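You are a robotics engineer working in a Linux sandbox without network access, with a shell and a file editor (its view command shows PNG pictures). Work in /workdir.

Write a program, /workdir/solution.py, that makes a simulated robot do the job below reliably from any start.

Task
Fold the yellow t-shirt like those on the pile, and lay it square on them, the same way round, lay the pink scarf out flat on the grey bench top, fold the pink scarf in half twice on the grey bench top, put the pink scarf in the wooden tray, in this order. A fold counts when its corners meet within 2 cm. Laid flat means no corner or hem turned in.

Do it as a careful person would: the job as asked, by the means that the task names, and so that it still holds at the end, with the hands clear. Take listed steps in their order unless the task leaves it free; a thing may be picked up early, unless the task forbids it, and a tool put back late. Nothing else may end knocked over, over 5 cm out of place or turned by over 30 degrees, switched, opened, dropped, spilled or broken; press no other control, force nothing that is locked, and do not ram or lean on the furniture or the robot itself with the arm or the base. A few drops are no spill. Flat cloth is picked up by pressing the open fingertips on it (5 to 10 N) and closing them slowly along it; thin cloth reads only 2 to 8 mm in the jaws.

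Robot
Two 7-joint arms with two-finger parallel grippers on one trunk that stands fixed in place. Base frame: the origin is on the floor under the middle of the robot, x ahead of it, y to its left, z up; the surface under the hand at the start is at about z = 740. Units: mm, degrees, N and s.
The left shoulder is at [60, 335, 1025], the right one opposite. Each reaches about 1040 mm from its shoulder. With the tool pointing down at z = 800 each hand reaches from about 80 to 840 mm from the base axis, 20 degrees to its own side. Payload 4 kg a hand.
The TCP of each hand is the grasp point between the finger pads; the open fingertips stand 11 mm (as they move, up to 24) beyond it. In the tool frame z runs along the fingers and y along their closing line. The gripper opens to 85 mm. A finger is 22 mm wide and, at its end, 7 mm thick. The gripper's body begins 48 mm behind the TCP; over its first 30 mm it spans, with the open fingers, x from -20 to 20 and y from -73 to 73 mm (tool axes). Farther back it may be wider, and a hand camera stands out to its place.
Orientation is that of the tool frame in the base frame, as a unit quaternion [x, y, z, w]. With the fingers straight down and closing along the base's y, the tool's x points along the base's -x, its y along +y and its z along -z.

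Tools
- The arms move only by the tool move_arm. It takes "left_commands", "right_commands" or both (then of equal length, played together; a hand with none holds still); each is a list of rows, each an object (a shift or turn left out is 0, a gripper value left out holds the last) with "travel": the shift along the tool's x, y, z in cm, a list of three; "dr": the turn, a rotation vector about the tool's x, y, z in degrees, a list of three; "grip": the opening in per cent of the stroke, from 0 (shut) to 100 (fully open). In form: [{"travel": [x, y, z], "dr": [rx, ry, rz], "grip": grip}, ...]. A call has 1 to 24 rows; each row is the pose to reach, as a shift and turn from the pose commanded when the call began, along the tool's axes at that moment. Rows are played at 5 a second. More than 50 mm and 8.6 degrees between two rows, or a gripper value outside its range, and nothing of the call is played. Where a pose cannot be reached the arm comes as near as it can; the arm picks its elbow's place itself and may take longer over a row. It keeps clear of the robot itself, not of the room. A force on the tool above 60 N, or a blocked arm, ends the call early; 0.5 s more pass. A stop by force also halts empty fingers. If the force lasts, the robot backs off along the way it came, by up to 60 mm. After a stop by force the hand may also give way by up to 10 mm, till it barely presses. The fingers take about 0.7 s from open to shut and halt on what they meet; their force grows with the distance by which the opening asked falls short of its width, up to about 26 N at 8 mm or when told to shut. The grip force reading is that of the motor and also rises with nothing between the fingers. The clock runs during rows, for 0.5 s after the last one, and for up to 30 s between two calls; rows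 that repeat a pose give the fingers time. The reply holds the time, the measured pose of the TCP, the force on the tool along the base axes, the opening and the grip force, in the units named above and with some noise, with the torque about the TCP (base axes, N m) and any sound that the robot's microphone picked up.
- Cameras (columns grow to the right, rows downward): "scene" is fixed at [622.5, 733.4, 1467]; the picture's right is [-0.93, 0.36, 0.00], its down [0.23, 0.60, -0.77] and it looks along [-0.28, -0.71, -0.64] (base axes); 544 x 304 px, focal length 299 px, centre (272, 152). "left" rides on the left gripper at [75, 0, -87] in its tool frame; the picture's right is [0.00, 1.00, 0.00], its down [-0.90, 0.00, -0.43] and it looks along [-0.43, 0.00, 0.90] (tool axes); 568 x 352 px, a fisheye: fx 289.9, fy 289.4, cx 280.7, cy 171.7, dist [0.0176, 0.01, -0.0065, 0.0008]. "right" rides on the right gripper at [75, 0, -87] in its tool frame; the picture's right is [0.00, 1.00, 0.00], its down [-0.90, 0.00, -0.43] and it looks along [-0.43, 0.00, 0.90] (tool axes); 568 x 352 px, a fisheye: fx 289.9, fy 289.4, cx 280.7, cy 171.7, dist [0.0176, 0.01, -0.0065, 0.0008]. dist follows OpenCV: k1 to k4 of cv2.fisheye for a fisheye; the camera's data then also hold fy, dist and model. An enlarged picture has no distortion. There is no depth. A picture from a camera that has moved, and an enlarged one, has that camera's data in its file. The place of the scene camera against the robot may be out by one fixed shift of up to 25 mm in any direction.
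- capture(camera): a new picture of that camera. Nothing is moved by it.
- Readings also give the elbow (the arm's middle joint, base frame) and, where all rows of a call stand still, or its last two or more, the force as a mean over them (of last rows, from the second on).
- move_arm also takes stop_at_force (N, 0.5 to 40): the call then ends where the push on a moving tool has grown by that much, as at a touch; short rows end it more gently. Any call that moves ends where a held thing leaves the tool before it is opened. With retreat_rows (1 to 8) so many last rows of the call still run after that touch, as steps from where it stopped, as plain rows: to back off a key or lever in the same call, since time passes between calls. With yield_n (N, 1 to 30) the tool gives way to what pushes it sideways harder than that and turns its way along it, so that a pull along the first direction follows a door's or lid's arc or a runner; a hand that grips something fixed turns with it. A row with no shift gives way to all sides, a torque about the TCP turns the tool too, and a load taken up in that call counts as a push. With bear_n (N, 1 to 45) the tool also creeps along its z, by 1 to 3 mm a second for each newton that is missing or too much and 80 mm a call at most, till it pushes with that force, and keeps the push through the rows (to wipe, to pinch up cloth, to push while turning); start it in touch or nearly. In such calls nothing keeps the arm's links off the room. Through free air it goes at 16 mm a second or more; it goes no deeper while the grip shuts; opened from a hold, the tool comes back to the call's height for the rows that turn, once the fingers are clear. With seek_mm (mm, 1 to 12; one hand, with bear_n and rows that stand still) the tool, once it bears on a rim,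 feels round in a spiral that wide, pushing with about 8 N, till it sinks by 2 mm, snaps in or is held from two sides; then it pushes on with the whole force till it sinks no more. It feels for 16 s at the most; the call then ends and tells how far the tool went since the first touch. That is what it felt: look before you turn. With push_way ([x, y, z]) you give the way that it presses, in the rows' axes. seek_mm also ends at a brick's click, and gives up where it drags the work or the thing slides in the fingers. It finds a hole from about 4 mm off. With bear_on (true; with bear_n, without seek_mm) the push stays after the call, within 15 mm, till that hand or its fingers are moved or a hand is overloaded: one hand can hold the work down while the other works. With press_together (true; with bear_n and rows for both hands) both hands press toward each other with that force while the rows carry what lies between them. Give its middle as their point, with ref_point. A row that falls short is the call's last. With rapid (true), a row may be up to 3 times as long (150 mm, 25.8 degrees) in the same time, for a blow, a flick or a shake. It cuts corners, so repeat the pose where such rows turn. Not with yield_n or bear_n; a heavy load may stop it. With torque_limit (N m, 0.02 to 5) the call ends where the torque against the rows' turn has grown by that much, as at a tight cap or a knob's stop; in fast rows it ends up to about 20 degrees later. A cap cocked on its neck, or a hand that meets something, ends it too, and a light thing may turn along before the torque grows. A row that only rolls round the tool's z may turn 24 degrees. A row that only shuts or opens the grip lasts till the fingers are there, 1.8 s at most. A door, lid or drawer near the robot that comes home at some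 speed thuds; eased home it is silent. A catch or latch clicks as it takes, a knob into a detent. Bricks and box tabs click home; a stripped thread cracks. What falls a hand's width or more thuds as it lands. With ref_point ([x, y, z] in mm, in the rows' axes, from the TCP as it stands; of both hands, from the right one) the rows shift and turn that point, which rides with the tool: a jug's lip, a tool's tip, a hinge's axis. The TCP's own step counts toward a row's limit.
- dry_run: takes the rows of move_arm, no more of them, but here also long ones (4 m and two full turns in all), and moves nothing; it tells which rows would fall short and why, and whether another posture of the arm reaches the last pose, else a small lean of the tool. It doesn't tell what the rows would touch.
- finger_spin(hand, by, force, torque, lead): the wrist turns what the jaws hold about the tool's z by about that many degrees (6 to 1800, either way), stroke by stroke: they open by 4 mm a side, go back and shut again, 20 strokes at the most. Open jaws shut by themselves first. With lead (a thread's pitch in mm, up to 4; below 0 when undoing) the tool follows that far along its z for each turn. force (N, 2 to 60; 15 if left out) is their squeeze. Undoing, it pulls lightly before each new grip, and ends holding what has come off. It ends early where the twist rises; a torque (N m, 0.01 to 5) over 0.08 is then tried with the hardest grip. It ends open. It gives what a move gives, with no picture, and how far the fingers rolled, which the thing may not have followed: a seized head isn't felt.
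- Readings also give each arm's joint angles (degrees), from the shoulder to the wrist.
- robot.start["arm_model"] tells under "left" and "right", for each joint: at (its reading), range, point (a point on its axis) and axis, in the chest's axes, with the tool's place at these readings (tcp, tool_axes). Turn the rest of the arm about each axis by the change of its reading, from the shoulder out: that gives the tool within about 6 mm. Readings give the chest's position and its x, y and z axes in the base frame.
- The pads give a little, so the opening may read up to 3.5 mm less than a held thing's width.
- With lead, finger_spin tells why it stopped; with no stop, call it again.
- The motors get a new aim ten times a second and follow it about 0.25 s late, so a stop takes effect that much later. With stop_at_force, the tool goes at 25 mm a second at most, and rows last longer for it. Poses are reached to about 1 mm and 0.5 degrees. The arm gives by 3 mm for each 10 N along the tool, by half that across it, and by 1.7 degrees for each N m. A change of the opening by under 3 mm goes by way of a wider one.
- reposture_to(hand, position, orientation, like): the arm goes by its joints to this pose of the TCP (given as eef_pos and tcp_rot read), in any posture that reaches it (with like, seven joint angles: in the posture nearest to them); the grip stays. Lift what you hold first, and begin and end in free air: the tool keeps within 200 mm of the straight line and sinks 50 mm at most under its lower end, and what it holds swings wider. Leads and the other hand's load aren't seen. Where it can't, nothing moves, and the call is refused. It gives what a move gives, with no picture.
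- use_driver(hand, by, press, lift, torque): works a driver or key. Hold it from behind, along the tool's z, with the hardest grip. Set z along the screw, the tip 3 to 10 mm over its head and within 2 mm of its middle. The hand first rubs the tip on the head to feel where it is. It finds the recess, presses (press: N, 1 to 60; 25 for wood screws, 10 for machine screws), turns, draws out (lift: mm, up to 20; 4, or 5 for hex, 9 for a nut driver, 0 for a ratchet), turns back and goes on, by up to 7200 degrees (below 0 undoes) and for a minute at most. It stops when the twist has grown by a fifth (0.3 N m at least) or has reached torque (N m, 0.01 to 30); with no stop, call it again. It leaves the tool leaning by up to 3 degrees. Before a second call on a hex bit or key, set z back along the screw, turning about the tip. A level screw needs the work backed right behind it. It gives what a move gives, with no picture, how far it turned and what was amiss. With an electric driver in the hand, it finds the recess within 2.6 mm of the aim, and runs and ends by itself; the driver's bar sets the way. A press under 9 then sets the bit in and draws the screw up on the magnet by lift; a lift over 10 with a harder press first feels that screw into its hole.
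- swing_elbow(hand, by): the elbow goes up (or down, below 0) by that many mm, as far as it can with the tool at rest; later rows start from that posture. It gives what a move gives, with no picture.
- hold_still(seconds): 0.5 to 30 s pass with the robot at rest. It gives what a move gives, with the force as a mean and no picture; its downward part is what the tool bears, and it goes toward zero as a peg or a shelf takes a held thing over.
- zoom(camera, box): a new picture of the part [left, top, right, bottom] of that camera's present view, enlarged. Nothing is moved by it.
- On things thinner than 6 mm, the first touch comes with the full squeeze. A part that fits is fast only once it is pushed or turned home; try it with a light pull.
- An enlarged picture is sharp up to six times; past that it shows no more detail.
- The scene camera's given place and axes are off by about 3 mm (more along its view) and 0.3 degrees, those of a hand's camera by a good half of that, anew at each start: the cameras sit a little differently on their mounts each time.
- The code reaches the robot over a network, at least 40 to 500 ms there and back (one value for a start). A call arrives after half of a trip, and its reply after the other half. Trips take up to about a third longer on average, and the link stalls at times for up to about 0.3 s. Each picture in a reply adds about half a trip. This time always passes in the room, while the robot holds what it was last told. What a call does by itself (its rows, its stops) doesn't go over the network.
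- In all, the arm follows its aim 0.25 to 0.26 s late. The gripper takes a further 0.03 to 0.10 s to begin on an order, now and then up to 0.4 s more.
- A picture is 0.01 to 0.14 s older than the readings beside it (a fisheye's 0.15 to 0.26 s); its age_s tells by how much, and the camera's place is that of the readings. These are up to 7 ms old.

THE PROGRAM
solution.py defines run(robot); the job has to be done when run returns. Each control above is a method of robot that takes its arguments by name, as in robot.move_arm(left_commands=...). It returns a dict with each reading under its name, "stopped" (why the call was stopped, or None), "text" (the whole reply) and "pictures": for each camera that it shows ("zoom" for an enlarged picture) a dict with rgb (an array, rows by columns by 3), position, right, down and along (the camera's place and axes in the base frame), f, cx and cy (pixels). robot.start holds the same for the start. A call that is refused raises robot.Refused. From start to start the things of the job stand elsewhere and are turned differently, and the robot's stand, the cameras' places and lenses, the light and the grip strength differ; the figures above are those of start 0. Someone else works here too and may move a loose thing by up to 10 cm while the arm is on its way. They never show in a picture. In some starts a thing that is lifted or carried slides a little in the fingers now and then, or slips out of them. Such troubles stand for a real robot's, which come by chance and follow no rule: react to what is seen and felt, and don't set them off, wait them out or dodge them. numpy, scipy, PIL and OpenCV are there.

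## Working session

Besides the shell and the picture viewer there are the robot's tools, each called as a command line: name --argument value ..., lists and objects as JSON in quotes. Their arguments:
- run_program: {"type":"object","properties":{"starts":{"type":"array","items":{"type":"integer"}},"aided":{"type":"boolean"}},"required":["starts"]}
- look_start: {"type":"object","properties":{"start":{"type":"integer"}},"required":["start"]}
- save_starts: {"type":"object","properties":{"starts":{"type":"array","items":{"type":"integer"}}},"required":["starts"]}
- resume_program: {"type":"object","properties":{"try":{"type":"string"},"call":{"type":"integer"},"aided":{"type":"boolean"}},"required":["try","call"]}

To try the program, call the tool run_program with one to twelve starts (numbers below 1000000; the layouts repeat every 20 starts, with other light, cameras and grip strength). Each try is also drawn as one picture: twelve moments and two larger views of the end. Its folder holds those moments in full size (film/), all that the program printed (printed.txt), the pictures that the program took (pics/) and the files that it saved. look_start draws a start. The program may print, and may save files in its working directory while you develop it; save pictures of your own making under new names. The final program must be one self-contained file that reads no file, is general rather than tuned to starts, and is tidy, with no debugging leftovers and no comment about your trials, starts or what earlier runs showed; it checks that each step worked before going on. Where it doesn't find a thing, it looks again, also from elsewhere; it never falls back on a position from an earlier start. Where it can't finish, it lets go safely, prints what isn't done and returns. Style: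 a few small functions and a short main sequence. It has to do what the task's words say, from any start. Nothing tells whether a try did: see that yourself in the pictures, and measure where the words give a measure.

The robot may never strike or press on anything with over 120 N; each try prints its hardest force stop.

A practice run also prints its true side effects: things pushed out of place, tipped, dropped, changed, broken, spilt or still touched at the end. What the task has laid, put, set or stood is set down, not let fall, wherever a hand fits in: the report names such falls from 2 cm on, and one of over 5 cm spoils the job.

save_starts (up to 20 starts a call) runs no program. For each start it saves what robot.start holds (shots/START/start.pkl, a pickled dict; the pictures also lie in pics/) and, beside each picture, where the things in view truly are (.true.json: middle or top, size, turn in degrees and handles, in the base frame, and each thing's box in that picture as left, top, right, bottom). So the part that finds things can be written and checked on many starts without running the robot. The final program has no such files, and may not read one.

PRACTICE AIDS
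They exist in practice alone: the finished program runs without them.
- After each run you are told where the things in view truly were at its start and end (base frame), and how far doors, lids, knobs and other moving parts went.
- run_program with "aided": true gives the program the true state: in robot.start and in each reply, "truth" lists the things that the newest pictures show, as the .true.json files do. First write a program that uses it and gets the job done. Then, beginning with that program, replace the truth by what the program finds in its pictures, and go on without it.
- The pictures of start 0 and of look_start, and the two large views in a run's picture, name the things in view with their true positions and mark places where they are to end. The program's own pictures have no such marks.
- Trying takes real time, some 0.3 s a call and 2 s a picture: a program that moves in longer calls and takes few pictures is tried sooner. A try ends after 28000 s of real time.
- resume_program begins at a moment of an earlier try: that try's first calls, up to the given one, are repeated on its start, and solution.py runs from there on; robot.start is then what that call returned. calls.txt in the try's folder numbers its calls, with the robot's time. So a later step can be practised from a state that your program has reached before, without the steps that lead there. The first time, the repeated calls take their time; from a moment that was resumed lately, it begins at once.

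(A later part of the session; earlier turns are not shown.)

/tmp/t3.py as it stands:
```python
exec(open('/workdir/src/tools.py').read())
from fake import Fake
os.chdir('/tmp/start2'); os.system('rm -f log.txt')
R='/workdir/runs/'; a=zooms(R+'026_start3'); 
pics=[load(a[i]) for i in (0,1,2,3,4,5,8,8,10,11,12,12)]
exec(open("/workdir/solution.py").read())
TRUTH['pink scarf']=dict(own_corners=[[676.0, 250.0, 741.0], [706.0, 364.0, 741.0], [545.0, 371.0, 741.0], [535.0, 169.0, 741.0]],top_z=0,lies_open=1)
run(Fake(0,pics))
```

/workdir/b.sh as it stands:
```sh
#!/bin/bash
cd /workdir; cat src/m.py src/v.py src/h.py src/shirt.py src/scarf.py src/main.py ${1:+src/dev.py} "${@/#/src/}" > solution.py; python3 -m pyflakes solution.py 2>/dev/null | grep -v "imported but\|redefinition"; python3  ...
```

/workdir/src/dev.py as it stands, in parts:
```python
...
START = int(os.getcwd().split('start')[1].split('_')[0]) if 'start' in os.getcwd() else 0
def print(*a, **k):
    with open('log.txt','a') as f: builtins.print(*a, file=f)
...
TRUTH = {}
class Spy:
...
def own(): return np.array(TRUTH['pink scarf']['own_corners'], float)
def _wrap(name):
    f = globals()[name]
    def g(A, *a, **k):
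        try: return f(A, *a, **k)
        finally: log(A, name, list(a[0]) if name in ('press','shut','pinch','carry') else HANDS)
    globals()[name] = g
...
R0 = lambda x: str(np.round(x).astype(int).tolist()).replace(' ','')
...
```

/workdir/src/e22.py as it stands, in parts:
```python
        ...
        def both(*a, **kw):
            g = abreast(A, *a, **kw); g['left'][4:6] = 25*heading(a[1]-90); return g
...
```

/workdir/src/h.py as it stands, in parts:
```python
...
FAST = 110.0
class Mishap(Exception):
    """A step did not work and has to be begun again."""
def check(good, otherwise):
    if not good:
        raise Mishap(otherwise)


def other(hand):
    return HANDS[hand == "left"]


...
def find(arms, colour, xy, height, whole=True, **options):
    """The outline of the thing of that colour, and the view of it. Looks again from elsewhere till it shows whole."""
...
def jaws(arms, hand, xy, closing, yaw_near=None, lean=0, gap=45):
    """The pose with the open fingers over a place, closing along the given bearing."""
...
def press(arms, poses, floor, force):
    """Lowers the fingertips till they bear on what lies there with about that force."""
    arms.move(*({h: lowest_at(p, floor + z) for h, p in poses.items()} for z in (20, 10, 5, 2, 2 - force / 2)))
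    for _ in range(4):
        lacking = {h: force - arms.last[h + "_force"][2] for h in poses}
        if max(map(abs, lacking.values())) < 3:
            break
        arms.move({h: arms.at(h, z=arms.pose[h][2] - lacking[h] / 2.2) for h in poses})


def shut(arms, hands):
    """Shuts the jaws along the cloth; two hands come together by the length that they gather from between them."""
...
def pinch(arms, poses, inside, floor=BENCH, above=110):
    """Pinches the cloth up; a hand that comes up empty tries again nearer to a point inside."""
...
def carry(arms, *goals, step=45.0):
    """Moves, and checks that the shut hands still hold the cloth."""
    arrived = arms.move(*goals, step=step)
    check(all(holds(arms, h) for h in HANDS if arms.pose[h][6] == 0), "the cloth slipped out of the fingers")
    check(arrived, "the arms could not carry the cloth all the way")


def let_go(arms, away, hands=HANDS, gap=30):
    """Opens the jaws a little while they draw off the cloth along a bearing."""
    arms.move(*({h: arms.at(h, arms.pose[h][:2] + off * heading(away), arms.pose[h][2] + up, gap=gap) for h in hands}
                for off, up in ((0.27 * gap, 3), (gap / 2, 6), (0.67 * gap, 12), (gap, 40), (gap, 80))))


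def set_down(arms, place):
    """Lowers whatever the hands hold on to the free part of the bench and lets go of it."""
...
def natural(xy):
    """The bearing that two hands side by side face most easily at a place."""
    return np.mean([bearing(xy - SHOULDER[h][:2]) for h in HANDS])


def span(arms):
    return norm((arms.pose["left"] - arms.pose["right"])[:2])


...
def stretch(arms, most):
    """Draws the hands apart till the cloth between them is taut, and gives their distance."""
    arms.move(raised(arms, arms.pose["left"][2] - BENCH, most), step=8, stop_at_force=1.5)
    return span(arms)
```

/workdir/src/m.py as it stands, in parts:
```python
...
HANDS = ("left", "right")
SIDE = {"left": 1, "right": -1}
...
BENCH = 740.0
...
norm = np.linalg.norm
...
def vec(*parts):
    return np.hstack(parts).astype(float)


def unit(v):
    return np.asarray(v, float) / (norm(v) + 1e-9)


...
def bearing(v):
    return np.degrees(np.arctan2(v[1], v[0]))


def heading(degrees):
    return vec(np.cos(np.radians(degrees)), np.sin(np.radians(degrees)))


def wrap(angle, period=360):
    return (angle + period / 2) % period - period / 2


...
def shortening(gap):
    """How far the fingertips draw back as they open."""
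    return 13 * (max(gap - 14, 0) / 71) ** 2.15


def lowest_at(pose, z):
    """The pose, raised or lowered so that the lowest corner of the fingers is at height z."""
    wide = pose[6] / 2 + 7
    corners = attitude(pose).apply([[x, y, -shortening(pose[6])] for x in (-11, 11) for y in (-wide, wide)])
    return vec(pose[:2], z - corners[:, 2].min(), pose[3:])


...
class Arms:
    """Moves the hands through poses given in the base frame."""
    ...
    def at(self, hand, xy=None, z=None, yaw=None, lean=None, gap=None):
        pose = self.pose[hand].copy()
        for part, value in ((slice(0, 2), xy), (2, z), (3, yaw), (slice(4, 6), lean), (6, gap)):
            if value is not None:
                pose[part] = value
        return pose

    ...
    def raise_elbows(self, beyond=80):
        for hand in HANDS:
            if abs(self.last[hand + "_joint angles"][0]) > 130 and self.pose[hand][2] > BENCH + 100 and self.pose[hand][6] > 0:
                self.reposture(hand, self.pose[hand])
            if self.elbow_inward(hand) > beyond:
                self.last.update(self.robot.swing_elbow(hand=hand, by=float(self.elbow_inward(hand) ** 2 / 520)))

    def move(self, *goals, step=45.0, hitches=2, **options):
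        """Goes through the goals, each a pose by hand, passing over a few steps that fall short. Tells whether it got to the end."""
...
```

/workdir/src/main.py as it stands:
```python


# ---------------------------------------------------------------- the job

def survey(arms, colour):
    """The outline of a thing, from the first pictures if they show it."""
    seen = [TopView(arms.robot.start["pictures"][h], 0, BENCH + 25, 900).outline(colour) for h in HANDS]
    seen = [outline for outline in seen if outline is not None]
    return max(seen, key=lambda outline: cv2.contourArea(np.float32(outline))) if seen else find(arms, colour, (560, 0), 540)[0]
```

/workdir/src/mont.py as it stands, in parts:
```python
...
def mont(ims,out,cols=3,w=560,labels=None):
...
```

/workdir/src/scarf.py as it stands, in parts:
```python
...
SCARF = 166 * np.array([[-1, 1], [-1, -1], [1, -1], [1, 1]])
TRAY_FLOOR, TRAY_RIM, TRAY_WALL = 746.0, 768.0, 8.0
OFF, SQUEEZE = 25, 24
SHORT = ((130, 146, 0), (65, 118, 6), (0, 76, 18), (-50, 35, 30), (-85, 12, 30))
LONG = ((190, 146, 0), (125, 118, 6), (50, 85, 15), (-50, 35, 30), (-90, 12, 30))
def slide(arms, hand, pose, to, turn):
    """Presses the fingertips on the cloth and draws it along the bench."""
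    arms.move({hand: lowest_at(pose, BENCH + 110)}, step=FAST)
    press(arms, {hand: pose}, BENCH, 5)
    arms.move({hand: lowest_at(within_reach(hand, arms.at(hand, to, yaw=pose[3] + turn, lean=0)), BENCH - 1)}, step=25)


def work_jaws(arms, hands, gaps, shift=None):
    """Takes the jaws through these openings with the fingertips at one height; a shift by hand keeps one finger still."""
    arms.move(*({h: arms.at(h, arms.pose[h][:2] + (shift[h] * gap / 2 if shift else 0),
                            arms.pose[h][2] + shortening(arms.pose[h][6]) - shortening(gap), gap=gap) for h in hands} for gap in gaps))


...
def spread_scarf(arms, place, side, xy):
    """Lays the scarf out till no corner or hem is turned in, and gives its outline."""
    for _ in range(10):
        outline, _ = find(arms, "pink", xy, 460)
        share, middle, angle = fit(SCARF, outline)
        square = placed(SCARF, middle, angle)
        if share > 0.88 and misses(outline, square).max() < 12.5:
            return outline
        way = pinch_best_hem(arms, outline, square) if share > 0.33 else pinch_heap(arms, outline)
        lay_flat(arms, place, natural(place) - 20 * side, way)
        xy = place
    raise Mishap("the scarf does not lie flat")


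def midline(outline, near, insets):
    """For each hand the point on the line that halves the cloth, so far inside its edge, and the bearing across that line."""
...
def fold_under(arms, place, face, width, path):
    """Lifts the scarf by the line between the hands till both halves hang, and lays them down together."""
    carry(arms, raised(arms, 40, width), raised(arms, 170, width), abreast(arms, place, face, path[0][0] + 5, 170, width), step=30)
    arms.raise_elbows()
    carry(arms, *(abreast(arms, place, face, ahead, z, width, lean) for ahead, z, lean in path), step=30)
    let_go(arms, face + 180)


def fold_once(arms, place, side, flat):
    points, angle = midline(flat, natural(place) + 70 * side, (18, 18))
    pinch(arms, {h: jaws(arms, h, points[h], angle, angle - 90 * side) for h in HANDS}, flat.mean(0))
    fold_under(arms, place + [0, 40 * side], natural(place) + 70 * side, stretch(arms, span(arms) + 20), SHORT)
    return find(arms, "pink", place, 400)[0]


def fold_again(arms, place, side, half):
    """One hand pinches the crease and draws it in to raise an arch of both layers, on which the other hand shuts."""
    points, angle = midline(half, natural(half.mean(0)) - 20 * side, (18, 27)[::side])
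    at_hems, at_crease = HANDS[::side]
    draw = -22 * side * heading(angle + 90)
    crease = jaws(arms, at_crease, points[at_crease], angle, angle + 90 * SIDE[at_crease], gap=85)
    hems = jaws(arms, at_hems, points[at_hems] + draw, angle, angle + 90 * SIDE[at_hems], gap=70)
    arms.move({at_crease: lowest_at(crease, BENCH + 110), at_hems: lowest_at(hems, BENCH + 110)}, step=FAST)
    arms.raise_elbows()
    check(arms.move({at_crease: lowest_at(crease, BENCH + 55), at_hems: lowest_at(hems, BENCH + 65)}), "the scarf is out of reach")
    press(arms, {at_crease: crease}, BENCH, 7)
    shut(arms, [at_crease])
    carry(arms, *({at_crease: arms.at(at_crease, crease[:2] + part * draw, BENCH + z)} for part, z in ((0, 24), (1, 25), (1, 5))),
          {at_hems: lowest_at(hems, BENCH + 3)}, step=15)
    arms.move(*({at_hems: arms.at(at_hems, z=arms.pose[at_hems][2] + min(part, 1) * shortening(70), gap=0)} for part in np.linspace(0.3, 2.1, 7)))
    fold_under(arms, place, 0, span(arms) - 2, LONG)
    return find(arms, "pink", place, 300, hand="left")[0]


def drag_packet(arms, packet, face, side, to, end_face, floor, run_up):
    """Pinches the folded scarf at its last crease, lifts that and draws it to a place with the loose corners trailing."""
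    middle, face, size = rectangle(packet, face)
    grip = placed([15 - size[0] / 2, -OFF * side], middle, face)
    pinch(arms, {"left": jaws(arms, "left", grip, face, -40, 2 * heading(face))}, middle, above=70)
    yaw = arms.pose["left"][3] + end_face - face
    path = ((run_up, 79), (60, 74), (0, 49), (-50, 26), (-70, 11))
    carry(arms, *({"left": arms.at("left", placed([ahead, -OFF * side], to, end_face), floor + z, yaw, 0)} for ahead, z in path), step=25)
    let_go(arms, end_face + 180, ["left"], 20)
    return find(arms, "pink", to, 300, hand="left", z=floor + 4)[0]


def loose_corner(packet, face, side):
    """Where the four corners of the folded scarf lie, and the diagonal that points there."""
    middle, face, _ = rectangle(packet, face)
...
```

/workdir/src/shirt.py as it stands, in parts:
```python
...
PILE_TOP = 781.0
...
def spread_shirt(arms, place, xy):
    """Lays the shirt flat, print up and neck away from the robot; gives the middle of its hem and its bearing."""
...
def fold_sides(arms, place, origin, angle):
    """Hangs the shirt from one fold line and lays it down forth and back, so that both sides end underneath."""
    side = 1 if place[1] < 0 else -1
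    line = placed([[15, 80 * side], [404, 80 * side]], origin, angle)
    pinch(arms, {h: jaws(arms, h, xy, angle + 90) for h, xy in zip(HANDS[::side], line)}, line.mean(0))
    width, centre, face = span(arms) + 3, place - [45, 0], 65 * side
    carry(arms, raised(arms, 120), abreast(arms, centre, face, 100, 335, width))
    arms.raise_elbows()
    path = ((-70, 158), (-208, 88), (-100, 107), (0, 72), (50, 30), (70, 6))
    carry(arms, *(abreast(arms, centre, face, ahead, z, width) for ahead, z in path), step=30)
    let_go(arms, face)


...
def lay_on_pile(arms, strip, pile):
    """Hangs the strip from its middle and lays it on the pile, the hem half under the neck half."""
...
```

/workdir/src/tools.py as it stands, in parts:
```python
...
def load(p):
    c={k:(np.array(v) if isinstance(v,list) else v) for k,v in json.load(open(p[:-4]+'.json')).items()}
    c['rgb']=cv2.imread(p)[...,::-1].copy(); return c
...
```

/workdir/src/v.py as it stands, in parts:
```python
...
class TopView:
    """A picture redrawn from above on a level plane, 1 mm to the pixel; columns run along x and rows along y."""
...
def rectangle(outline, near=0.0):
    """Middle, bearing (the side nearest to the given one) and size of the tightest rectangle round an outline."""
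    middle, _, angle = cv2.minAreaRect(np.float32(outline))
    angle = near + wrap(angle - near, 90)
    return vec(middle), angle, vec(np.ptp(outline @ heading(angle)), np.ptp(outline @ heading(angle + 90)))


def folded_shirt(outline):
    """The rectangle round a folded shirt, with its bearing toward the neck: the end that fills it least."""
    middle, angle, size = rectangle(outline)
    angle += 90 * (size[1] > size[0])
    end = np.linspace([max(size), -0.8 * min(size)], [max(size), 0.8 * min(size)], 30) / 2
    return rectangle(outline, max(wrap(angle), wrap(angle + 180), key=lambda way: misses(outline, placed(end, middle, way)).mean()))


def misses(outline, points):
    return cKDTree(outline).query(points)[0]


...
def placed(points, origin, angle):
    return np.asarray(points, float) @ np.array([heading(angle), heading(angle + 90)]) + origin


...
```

View /workdir/v/m.png

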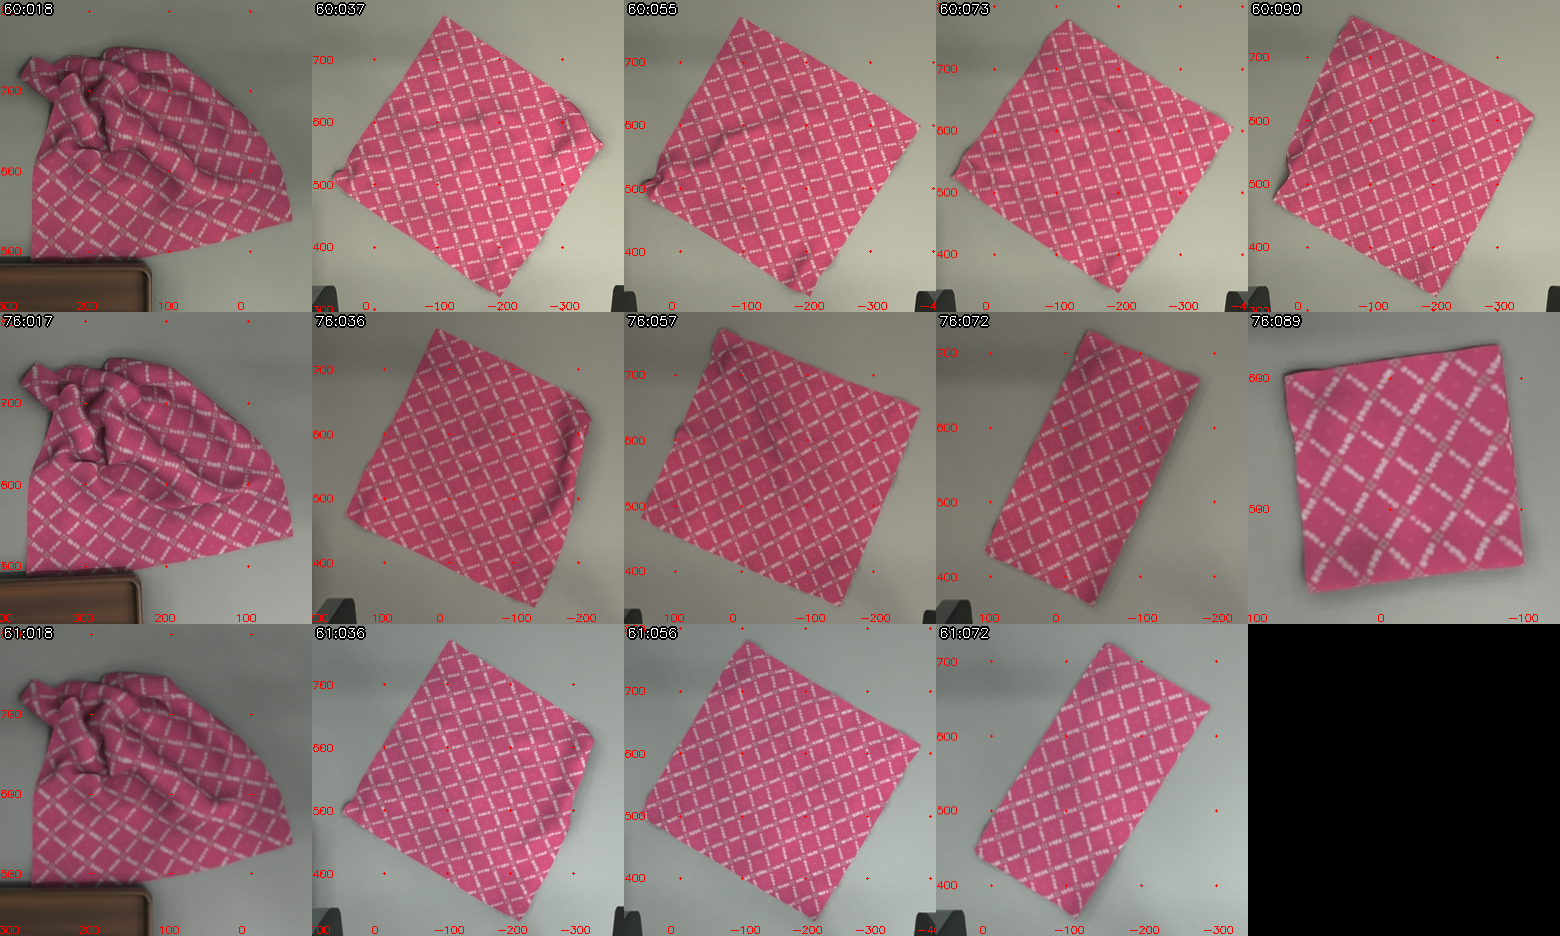

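```bash
cd /workdir && cat src/e23.py && cat > /tmp/ed.py <<'E'
def sub(f,a,b):
    s=open('/workdir/src/'+f).read(); assert s.count(a)==1,(f,a,s.count(a)); open('/workdir/src/'+f,'w').write(s.replace(a,b))
def cut(f,a,b,new):
    """replace from a up to (not including) b; b None = end"""
    s=open('/workdir/src/'+f).read(); i=s.index(a); j=s.index(b,i) if b else len(s); open('/workdir/src/'+f,'w').write(s[:i]+new+s[j:])
E
python3 - <<'E'
exec(open('/tmp/ed.py').read())
sub('h.py','''(20, 10, 5, 2, 2 - force / 2)))
''','''(20, 10, 5, 2, 2 - force / 2)), stop_at_force=20)
    check(all(arms.pose[h][2] < lowest_at(p, floor + 11)[2] for h, p in poses.items()), "something is in the way of the fingers")
''')
cut('scarf.py','def fold_once',None,'''def fold_once(arms, place, side, flat):
    face = natural(place) + 70 * side
    points, angle = midline(flat, face, (18, 18))
    pinch(arms, {h: jaws(arms, h, points[h], angle, angle - 90 * side) for h in HANDS}, flat.mean(0))
    fold_under(arms, place + [0, 40 * side], face, stretch(arms, span(arms) + 20), SHORT)
    return find(arms, "pink", place, 400)[0]


def shut_on_arch(arms, hand, pose):
    """Shuts the jaws on raised cloth without pressing; opens them again if it bunches between them."""
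    for _ in range(4):
        arms.move({hand: lowest_at(pose, BENCH + 3)}, step=15)
        work_jaws_shut(arms, hand)
        if arms.last[hand + "_width"] < 8:
            return
        pose = vec(pose[:2] + 4 * unit((pose - arms.pose[other(hand)])[:2]), pose[2:6], 45)


def work_jaws_shut(arms, hand):
    arms.move(*({hand: arms.at(hand, z=arms.pose[hand][2] + min(part, 1) * shortening(arms.pose[hand][6]), gap=0)} for part in np.linspace(0.3, 2.1, 7)))


def fold_again(arms, place, side, half):
    """One hand pinches the crease and draws it in to raise an arch of both layers, on which the other hand shuts."""
    points, angle = midline(half, natural(half.mean(0)) - 20 * side, (18, 27)[::side])
    at_hems, at_crease = HANDS[::side]
    draw = -22 * side * heading(angle + 90)
    crease = jaws(arms, at_crease, points[at_crease], angle, angle + 90 * SIDE[at_crease], gap=85)
    waiting, hems = (jaws(arms, at_hems, points[at_hems] + way * draw, angle, angle + 90 * SIDE[at_hems], gap=70) for way in (-1.5, 1))
    arms.move({at_crease: lowest_at(crease, BENCH + 110), at_hems: lowest_at(waiting, BENCH + 110)}, step=FAST)
    arms.raise_elbows()
    check(arms.move({at_crease: lowest_at(crease, BENCH + 40), at_hems: lowest_at(waiting, BENCH + 65)}), "the scarf is out of reach")
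    press(arms, {at_crease: crease}, BENCH, 7)
    shut(arms, [at_crease])
    carry(arms, *({at_crease: arms.at(at_crease, crease[:2] + part * draw, BENCH + z)} for part, z in ((0, 24), (1, 25), (1, 5))),
          {at_hems: lowest_at(hems, BENCH + 45)}, step=15)
    shut_on_arch(arms, at_hems, hems)
    fold_under(arms, place, 0, span(arms) - 2, LONG)
    return find(arms, "pink", place, 300, hand="left")[0]


def square_corners(arms, side, packet):
    """Brings the four loose corners together by closing the jaws round them."""
    middle, face, _ = rectangle(packet)
    shut_corner = packet[np.argmin(packet @ heading(face + 45 * side))]
    diagonal = unit(middle - shut_corner)
    pose = jaws(arms, "left", shut_corner + (norm(packet - shut_corner, axis=1).max() - 4) * diagonal, bearing(diagonal) + 90, -20, gap=85)
    arms.move({"left": lowest_at(pose, BENCH + 60)}, step=FAST)
    arms.raise_elbows()
    press(arms, {"left": pose}, BENCH, 4)
    work_jaws(arms, ["left"], [*np.linspace(85, SQUEEZE, 9)[1:], *[SQUEEZE] * 5, 32, 40])
    return find(arms, "pink", middle, 300, hand="left")[0]


def bring_beside_tray(arms, side, xy, tray):
    """Slides the folded scarf along till its last crease faces the tray; gives the rectangles round both."""
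    face = 0
    for _ in range(4):
        tray = rectangle(find(arms, "brown", tray[0], 480, hand="left", z=TRAY_RIM)[0], -90)
        middle, face, size = packet = rectangle(find(arms, "pink", xy, 300, hand="left")[0], face)
        xy, turn = placed([165 + size[0] / 2, 6 * side], *tray[:2]), tray[1] - face
        if norm(middle - xy) < 20 and abs(turn) < 15:
            return packet, tray
        slide(arms, "left", jaws(arms, "left", middle, face + 45, face - 45 if turn < -45 else face + 45, gap=85), xy, turn)
        face += turn
    raise Mishap("the scarf cannot be brought beside the tray")


def put_in_tray(arms, side, packet, tray):
    """Pinches the last crease, lifts it over the rim and lays the scarf down with the loose corners trailing."""
    middle, face, size = packet
    pinch(arms, {"left": jaws(arms, "left", placed([15 - size[0] / 2, -OFF * side], middle, face), face, 0, 2 * heading(face))}, middle, above=70)
    yaw = arms.pose["left"][3] + tray[1] - face
    path = ((138, 79), (62, 74), (2, 49), (-48, 26), (-68, 11))
    carry(arms, *({"left": arms.at("left", placed([ahead, (6 - OFF) * side], *tray[:2]), TRAY_FLOOR + z, yaw, 0)} for ahead, z in path), step=25)
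    let_go(arms, tray[1] + 180, ["left"], 20)
    return find(arms, "pink", tray[0], 300, hand="left", z=TRAY_FLOOR + 4)[0]


def folded_to(outline, size, slack):
    """Whether a folded piece is no larger than it is when its corners meet, and not crumpled either."""
    excess = np.sort(rectangle(outline)[2]) - size
    return excess.min() > -12 and excess.sum() < slack
''')
sub('scarf.py','TRAY_FLOOR, TRAY_RIM, TRAY_WALL = 746.0, 768.0, 8.0\nOFF, SQUEEZE = 25, 24','TRAY_FLOOR, TRAY_RIM = 746.0, 768.0\nOFF, SQUEEZE = 38, 18')
sub('scarf.py','''    for _ in range(10):
        outline, _ = find(arms, "pink", xy, 460)''','''    for lays in range(10):
        outline, _ = find(arms, "pink", xy, 460)''')
sub('scarf.py','share > 0.88 and','share > 0.9 - lays / 100 and')
sub('scarf.py','''    press(arms, {hand: pose}, BENCH, 5)''','''    arms.move({hand: lowest_at(pose, BENCH + 45)})
    press(arms, {hand: pose}, BENCH, 5)''')
open('src/main.py','a').write('''

def do_shirt(arms, things):
    """Folds the yellow t-shirt and lays it on the pile."""
    place = free_place(things, 210, min(things["pink"][:, 1].min() - 260, things["brown"][:, 1].min() - 210))
    xy, things["yellow"] = things["yellow"].mean(0), place[None]
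    fold_sides(arms, place, *spread_shirt(arms, place, xy))
    pile = folded_shirt(find(arms, "teal", things["teal"].mean(0), 440, z=PILE_TOP)[0])
    lay_on_pile(arms, find(arms, "yellow", place - [40, 0], 500)[0], pile)
    middle, neck, size = rectangle(find(arms, "yellow", pile[0], 440, z=PILE_TOP + 14)[0], pile[1])
    check(norm(middle - pile[0]) < 35 and abs(neck - pile[1]) < 15 and abs(size - pile[2]).max() < 55, "the t-shirt does not lie square on the pile")
''')
E
```

```text
K = [0,1,2,3,4,5,6,7,8,9,10,16].index(START%20)
SIDE_PATH = [((-70,165),(-213,90),(-100,105),(0,70),(50,30),(70,6)),
             ((-60,160),(-215,40),(-170,75),(-70,85),(30,75),(100,40),(130,6)),
             ((-70,175),(-185,150),(-80,165),(0,110),(55,40),(75,6))][K%3]
def run(robot):
    robot = Spy(robot); A = Arms(robot); print(time.ctime(), 'variant', K%3)
    heap, pile, scarf = (survey(A, c) for c in ('yellow','teal','pink'))
    place = vec(540, np.clip(0, pile[:,1].max()+210, scarf[:,1].min()-260))
    try:
        fold_sides(A, place, *spread_shirt(A, place, heap.mean(0)))
        pile = folded_shirt(find(A, 'teal', pile.mean(0), 440, z=PILE_TOP)[0])
        lay_on_pile(A, find(A, 'yellow', place-[40,0], 500)[0], pile)
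        m, a, size = folded_shirt(find(A, 'yellow', pile[0], 440, z=PILE_TOP+14)[0]); print('>> off', R0(placed(m-pile[0],0,-pile[1])), round(a-pile[1]), R0(size))
        p = jaws(A, 'right', m, a, a-90, gap=85)
        A.move({'right': lowest_at(p, 900)}, step=FAST); press(A, {'right': p}, PILE_TOP+8, 3); log(A, 'pressed')
        A.move({'right': A.at('right', pile[0], yaw=p[3]+pile[1]-a)}, step=8); log(A, 'nudged')
        m, a, size = folded_shirt(find(A, 'yellow', pile[0], 440, z=PILE_TOP+14)[0]); print('>> off', R0(placed(m-pile[0],0,-pile[1])), round(a-pile[1]), R0(size))
    except Mishap as e: print('MISHAP', e)
_f = find
def find(A, *a, **k):
    check(A.last['clock'] < 190, 'time'); return _f(A, *a, **k)
```

```bash
cd /workdir && ls shots | wc -l && python3 - <<'E'
exec(open('/workdir/src/tools.py').read())
ims=[];L=[]
for s in range(20):
    d=pickle.load(open(f'shots/{s}/start.pkl','rb')); out=[]
    V=[TopView(d['pictures'][h],0,765,900) for h in HANDS]
    for col in ('brown','teal'):
      for v in V:
        o=v.outline(col); out.append(None if o is None else (o[:,0].min().round(),o[:,0].max().round(),o[:,1].min().round(),o[:,1].max().round()))
    print(s,*[None if o is None else [int(x) for x in o] for o in out])
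    ims.append(d['pictures']['left']['rgb'][...,::-1].copy());L.append(str(s))
mont(ims,'v/m.png',5,310,L)
E
```

```text
20
0 [278, 482, 119, 359] [241, 481, 109, 362] None [242, 473, -720, -513]
1 [371, 484, 120, 357] [287, 486, 103, 320] None [328, 473, -691, -502]
2 [243, 483, 0, 238] [251, 481, -20, 140] None [281, 469, -793, -603]
3 [376, 484, 121, 360] [269, 483, 104, 328] None [273, 472, -723, -533]
4 [357, 484, 123, 361] [276, 482, 103, 293] None [284, 468, -693, -504]
5 [369, 484, 123, 359] [267, 480, 100, 309] None [278, 485, -729, -518]
6 [368, 480, 120, 359] [271, 480, 102, 241] None [275, 478, -696, -485]
7 [284, 485, 119, 355] [312, 481, 102, 255] None [327, 487, -620, -484]
8 [271, 480, 396, 635] [575, 984, -900, -455] None [251, 485, -374, -167]
9 [282, 480, 122, 359] [242, 479, 102, 357] None [267, 488, -663, -476]
10 [401, 487, 121, 358] [291, 485, 103, 335] None [315, 460, -673, -491]
11 [284, 481, 122, 362] [253, 478, 98, 273] None [263, 478, -737, -522]
12 [371, 482, 120, 360] [251, 482, 102, 288] None [291, 488, -621, -412]
13 [286, 480, 119, 357] [686, 940, -900, -750] None [357, 448, -667, -476]
14 [372, 484, 121, 357] [296, 482, 108, 281] None [325, 464, -658, -504]
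15 [284, 483, 121, 358] [626, 931, -900, -758] None [305, 457, -723, -529]
16 [374, 485, 232, 471] [234, 482, 211, 429] None [251, 485, -551, -341]
17 [271, 482, 121, 358] [257, 484, 105, 320] None [294, 483, -645, -445]
18 [355, 484, 121, 360] [252, 483, 105, 315] None [271, 485, -714, -517]
19 [309, 486, 213, 455] [240, 485, 202, 441] None [250, 481, -596, -385]
```

View /workdir/v/m.png

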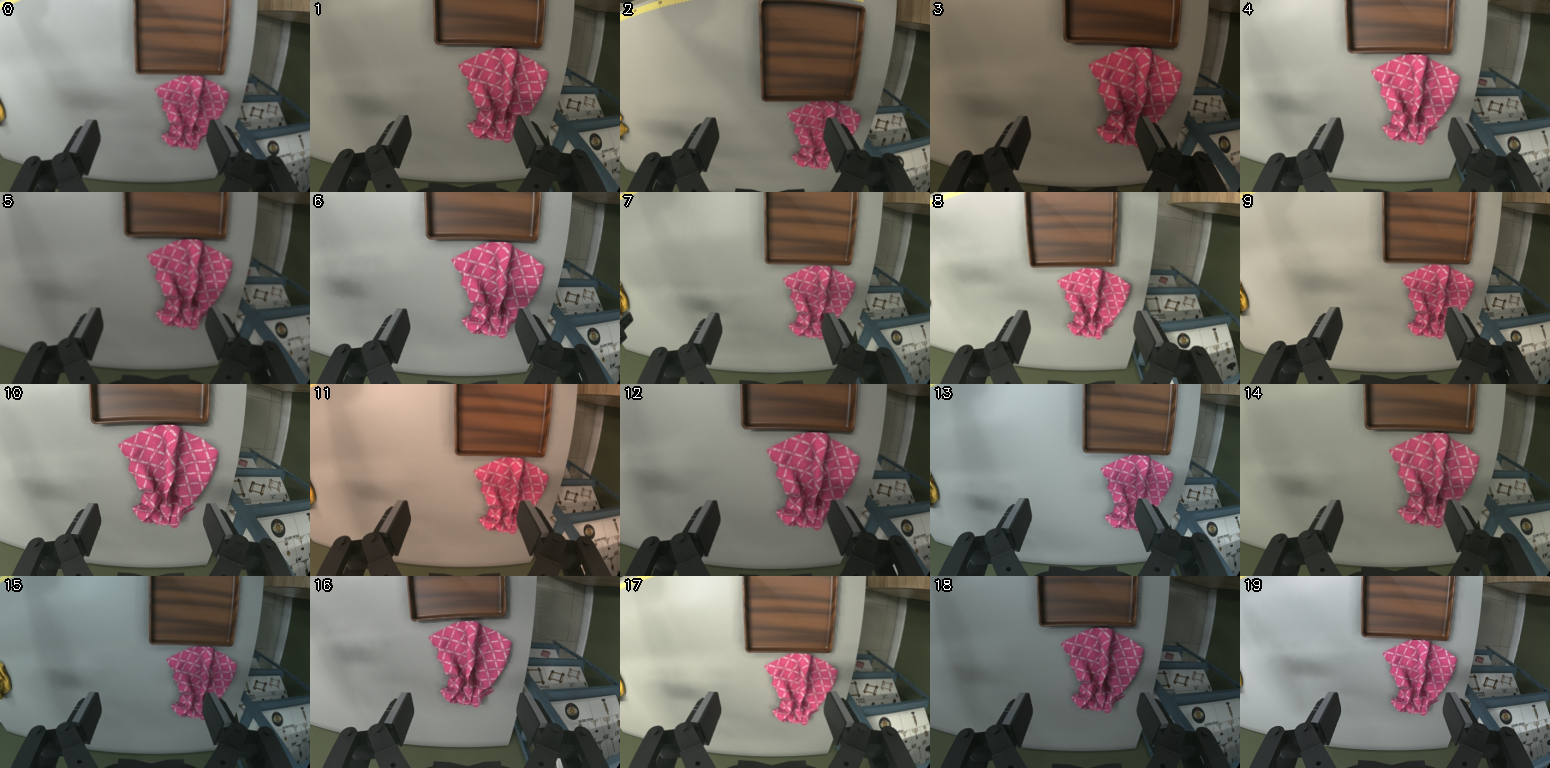

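```bash
cd /workdir && python3 - <<'E'
exec(open('/tmp/ed.py').read())
cut('main.py','def do_shirt',None,'''def shirt_to_pile(arms, place, xy, pile):
    fold_sides(arms, place, *spread_shirt(arms, place, xy))
    pile = folded_shirt(find(arms, "teal", pile, 440, z=PILE_TOP)[0])
    lay_on_pile(arms, find(arms, "yellow", place - [40, 0], 500)[0], pile)
    middle, neck, size = rectangle(find(arms, "yellow", pile[0], 440, z=PILE_TOP + 14)[0], pile[1])
    check(norm(middle - pile[0]) < 35 and abs(neck - pile[1]) < 15 and abs(size - pile[2]).max() < 55, "the t-shirt does not lie square on the pile")


def fold_scarf(arms, place, xy, tray):
    side = free_side(place)
    half = fold_once(arms, place, side, spread_scarf(arms, place, side, xy))
    check(folded_to(half, (170, 339), 12), "the corners do not meet after the first fold")
    packet = square_corners(arms, side, fold_again(arms, vec(575, min(tray[1] - 360, 60)), side, half))
    check(folded_to(packet, (172, 172), 11), "the corners do not meet after the second fold")
    return packet.mean(0)


def scarf_to_tray(arms, side, xy, tray):
    packet, tray = bring_beside_tray(arms, side, xy, tray)
    packet = put_in_tray(arms, side, packet, tray)
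    check(abs(placed(packet - tray[0], 0, -tray[1])).max() < 125, "the scarf is not inside the tray")
    check(folded_to(packet, (172, 172), 16), "the scarf lies in the tray, but its corners no longer meet")


def attempt(step, arms, place, xy, *more):
    """Does a step with the cloth that lies at xy; after a mishap sets the cloth down at the free place and begins again."""
    for _ in range(TRIES - 1):
        try:
            return step(arms, place, xy, *more)
        except (Mishap, arms.robot.Refused):
            set_down(arms, place)
            xy = place
    return step(arms, place, xy, *more)


def run(robot):
    arms, place = Arms(robot), vec(540, 0)
    to_do = ["fold the t-shirt and lay it on the pile", "lay the scarf flat and fold it twice", "put the folded scarf in the tray"]
    try:
        shirt, pile, scarf = (survey(arms, colour) for colour in ("yellow", "teal", "pink"))
        tray = find_tray(arms, (450, scarf[:, 1].mean()))[0]
        place = vec(540, np.clip(0, pile[:, 1].max() + 210, tray[1] - 335))
        attempt(shirt_to_pile, arms, place, shirt.mean(0), pile.mean(0))
        to_do.pop(0)
        place = vec(552, np.clip(0, pile[:, 1].max() + 235, tray[1] - 402))
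        packet = attempt(fold_scarf, arms, place, scarf.mean(0), tray)
        to_do.pop(0)
        scarf_to_tray(arms, free_side(place), packet, tray)
    except (Mishap, robot.Refused) as trouble:
        print(f"Not done: {'; '.join(to_do)} ({trouble}).")
        with contextlib.suppress(robot.Refused):
            set_down(arms, place)
''')
sub('main.py','def survey','TRIES = 3\n\n\ndef survey')
sub('h.py','def span(arms):','''def free_side(place):
    """1 where two hands at a place can turn to the left more freely, else -1."""
    return 1 if place[1] < 0 else -1


def span(arms):''')
sub('shirt.py','side = 1 if place[1] < 0 else -1','side = free_side(place)')
sub('scarf.py','def bring_beside_tray','''def find_tray(arms, xy):
    """The rectangle round the tray, with the bearing of its right side."""
    for height in (480, 560, 420):
        tray = rectangle(find(arms, "brown", xy, height, hand="left", z=TRAY_RIM)[0], -90)
        if abs(tray[2] - 240).max() < 25:
            return tray
    raise Mishap("the tray is not to be seen")


def bring_beside_tray''')
sub('scarf.py','''def bring_beside_tray(arms, side, xy, tray):''','''def bring_beside_tray(arms, side, xy, tray_xy):''')
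sub('scarf.py','tray = rectangle(find(arms, "brown", tray[0], 480, hand="left", z=TRAY_RIM)[0], -90)','tray = find_tray(arms, tray_xy)')
E
cat > src/devs.py <<'E'
ORDER = []
def rep(n, f, o=None):
    if 'pink scarf' not in TRUTH: return print('>>', n, R0(rectangle(o,f)[2]))
    q = own(); d = placed(q[:,:2]-q[:,:2].mean(0), 0, -f); i = ORDER or [0,1,2,3]
    print('>>', n, '' if o is None else R0(rectangle(o,f)[2]), R0(d[i]), 'z', R0(q[i,2]-740), 'max %d'%max(norm(a-b) for a in d for b in d))
_fit = fit
def fit(shape, o):
    sc, org, ang = _fit(shape, o)
    if shape is SCARF:
        F = natural(org)-20*(1 if org[1]<30 else -1); Q = placed(SCARF, org, F+wrap(ang-F,90))
        print('flat %.2f'%sc, R0(misses(o,Q)), TRUTH.get('pink scarf',{}).get('lies_open',''))
    return sc, org, ang
_fo = fold_once
def fold_once(A, place, s, o):
    m, a, _ = rectangle(o, natural(place)+70*s); Q = placed(SCARF, m, a)
    if 'pink scarf' in TRUTH: ORDER[:] = [np.argmin(norm(own()[:,:2]-p,axis=1)) for p in Q[[3,0,1,2]]][::s]
    o = _fo(A, place, s, o); rep('fold1', natural(place)+70*s, o); return o
def _after(name, label, face):
    f = globals()[name]
    def g(A, *a):
        o = f(A, *a); rep(label, face, o)
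        if label == 'tray': T = a[2]; print('off', R0(placed(rectangle(o)[0]-T[0],0,-T[1])), round(rectangle(o,T[1])[1]-T[1]))
        return o
    globals()[name] = g
_after('fold_again','fold2',0); _after('square_corners','square',0); _after('put_in_tray','tray',-90)
_wrap('work_jaws_shut')
class Mishap(Exception):
    def __init__(s, m): super().__init__(m); print('MISHAP', m)
_run = run
def run(robot):
    print(time.ctime(), 'variant', VARIANT); _run(Spy(robot)); print(time.ctime())
_find = find
def find(A, *a, **k):
    if A.last['clock'] > LIMIT: raise SystemExit
    return _find(A, *a, **k)
LIMIT = 1e9; VARIANT = ''
E
cat > src/e26.py <<'E'
K = START % 12
def shirt_to_pile(*a): pass
OFF = (38,48)[K%2]
LONG = (LONG, ((190,140,0),(140,105,6),(70,70,15),(-50,35,30),(-90,12,30)), ((190,146,0),(125,118,6),(-30,100,15),(-70,45,30),(-95,12,30)))[K%3]
VARIANT = (OFF, K%3); TRIES = 1
E
./b.sh devs.py e26.py
sed -i 's/^pics=.*/pics=[load(a[i]) for i in (0,1,2,3,4,5,8,10,0,10,0,11,0,11,12,12)]/' /tmp/t3.py;  python3 /tmp/t3.py; cut -c1-150 /tmp/start2/log.txt | grep -v "pic\|shut\|let_go\|carry" | tail -14
```

```text
stretch   3/52.7 | l [583, 0, 1090, -31, 4, -3] e0 F[0, 0, 7] w3.0 el-61 q147 | r [420, -253, 1090, -32, 0, 0] e0 F[0, 0, 7] w3.0 el-47 q145
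fit 0.97 [547,-166] 147
flat 0.97 [3,3,3,2] 1
pinch     3/75.1 | l [420, -87, 800, -32, 0, 0] e0 F[0, 0, 7] w3.0 el-85 q147 | r [673, -243, 800, -32, 0, 0] e0 F[0, 0, 7] w3.0 el-39 q145
stretch   3/76.2 | l [412, -81, 800, -32, 0, 0] e0 F[0, 0, 7] w3.0 el-86 q147 | r [681, -248, 800, -32, 0, 0] e0 F[0, 0, 7] w3.0 el-38 q145
>> fold1 [172,340] [[-144,3],[-144,3],[-144,3],[-144,3]] z [1,1,1,1] max 259
>> fold2 [198,173] [[-81,-120],[-81,-120],[-81,-120],[-81,-120]] z [1,1,1,1] max 259
>> square [175,171] [[-81,-120],[-81,-120],[-81,-120],[-81,-120]] z [1,1,1,1] max 259
pinch     4/144.8 | l [322, 67, 800, 0, 0, -2] e0 F[0, 0, 7] w3.0 el-78 q147
>> tray [226,263] [[120,-81],[120,-81],[120,-81],[120,-81]] z [1,1,1,1] max 259
off [-30,250] -11
MISHAP the scarf is not inside the tray
Not done: put the folded scarf in the tray (the scarf is not inside the tray).
Tue Dec 22 23:04:20 2026
```

```bash
cd /workdir && python3 - <<'E'
exec(open('/tmp/ed.py').read())
sub('scarf.py','face - 45 if turn < -45 else face + 45','face - 45')
E
./b.sh devs.py e26.py; cp /tmp/ed.py src/ed.py
```

```text
(no output)
```

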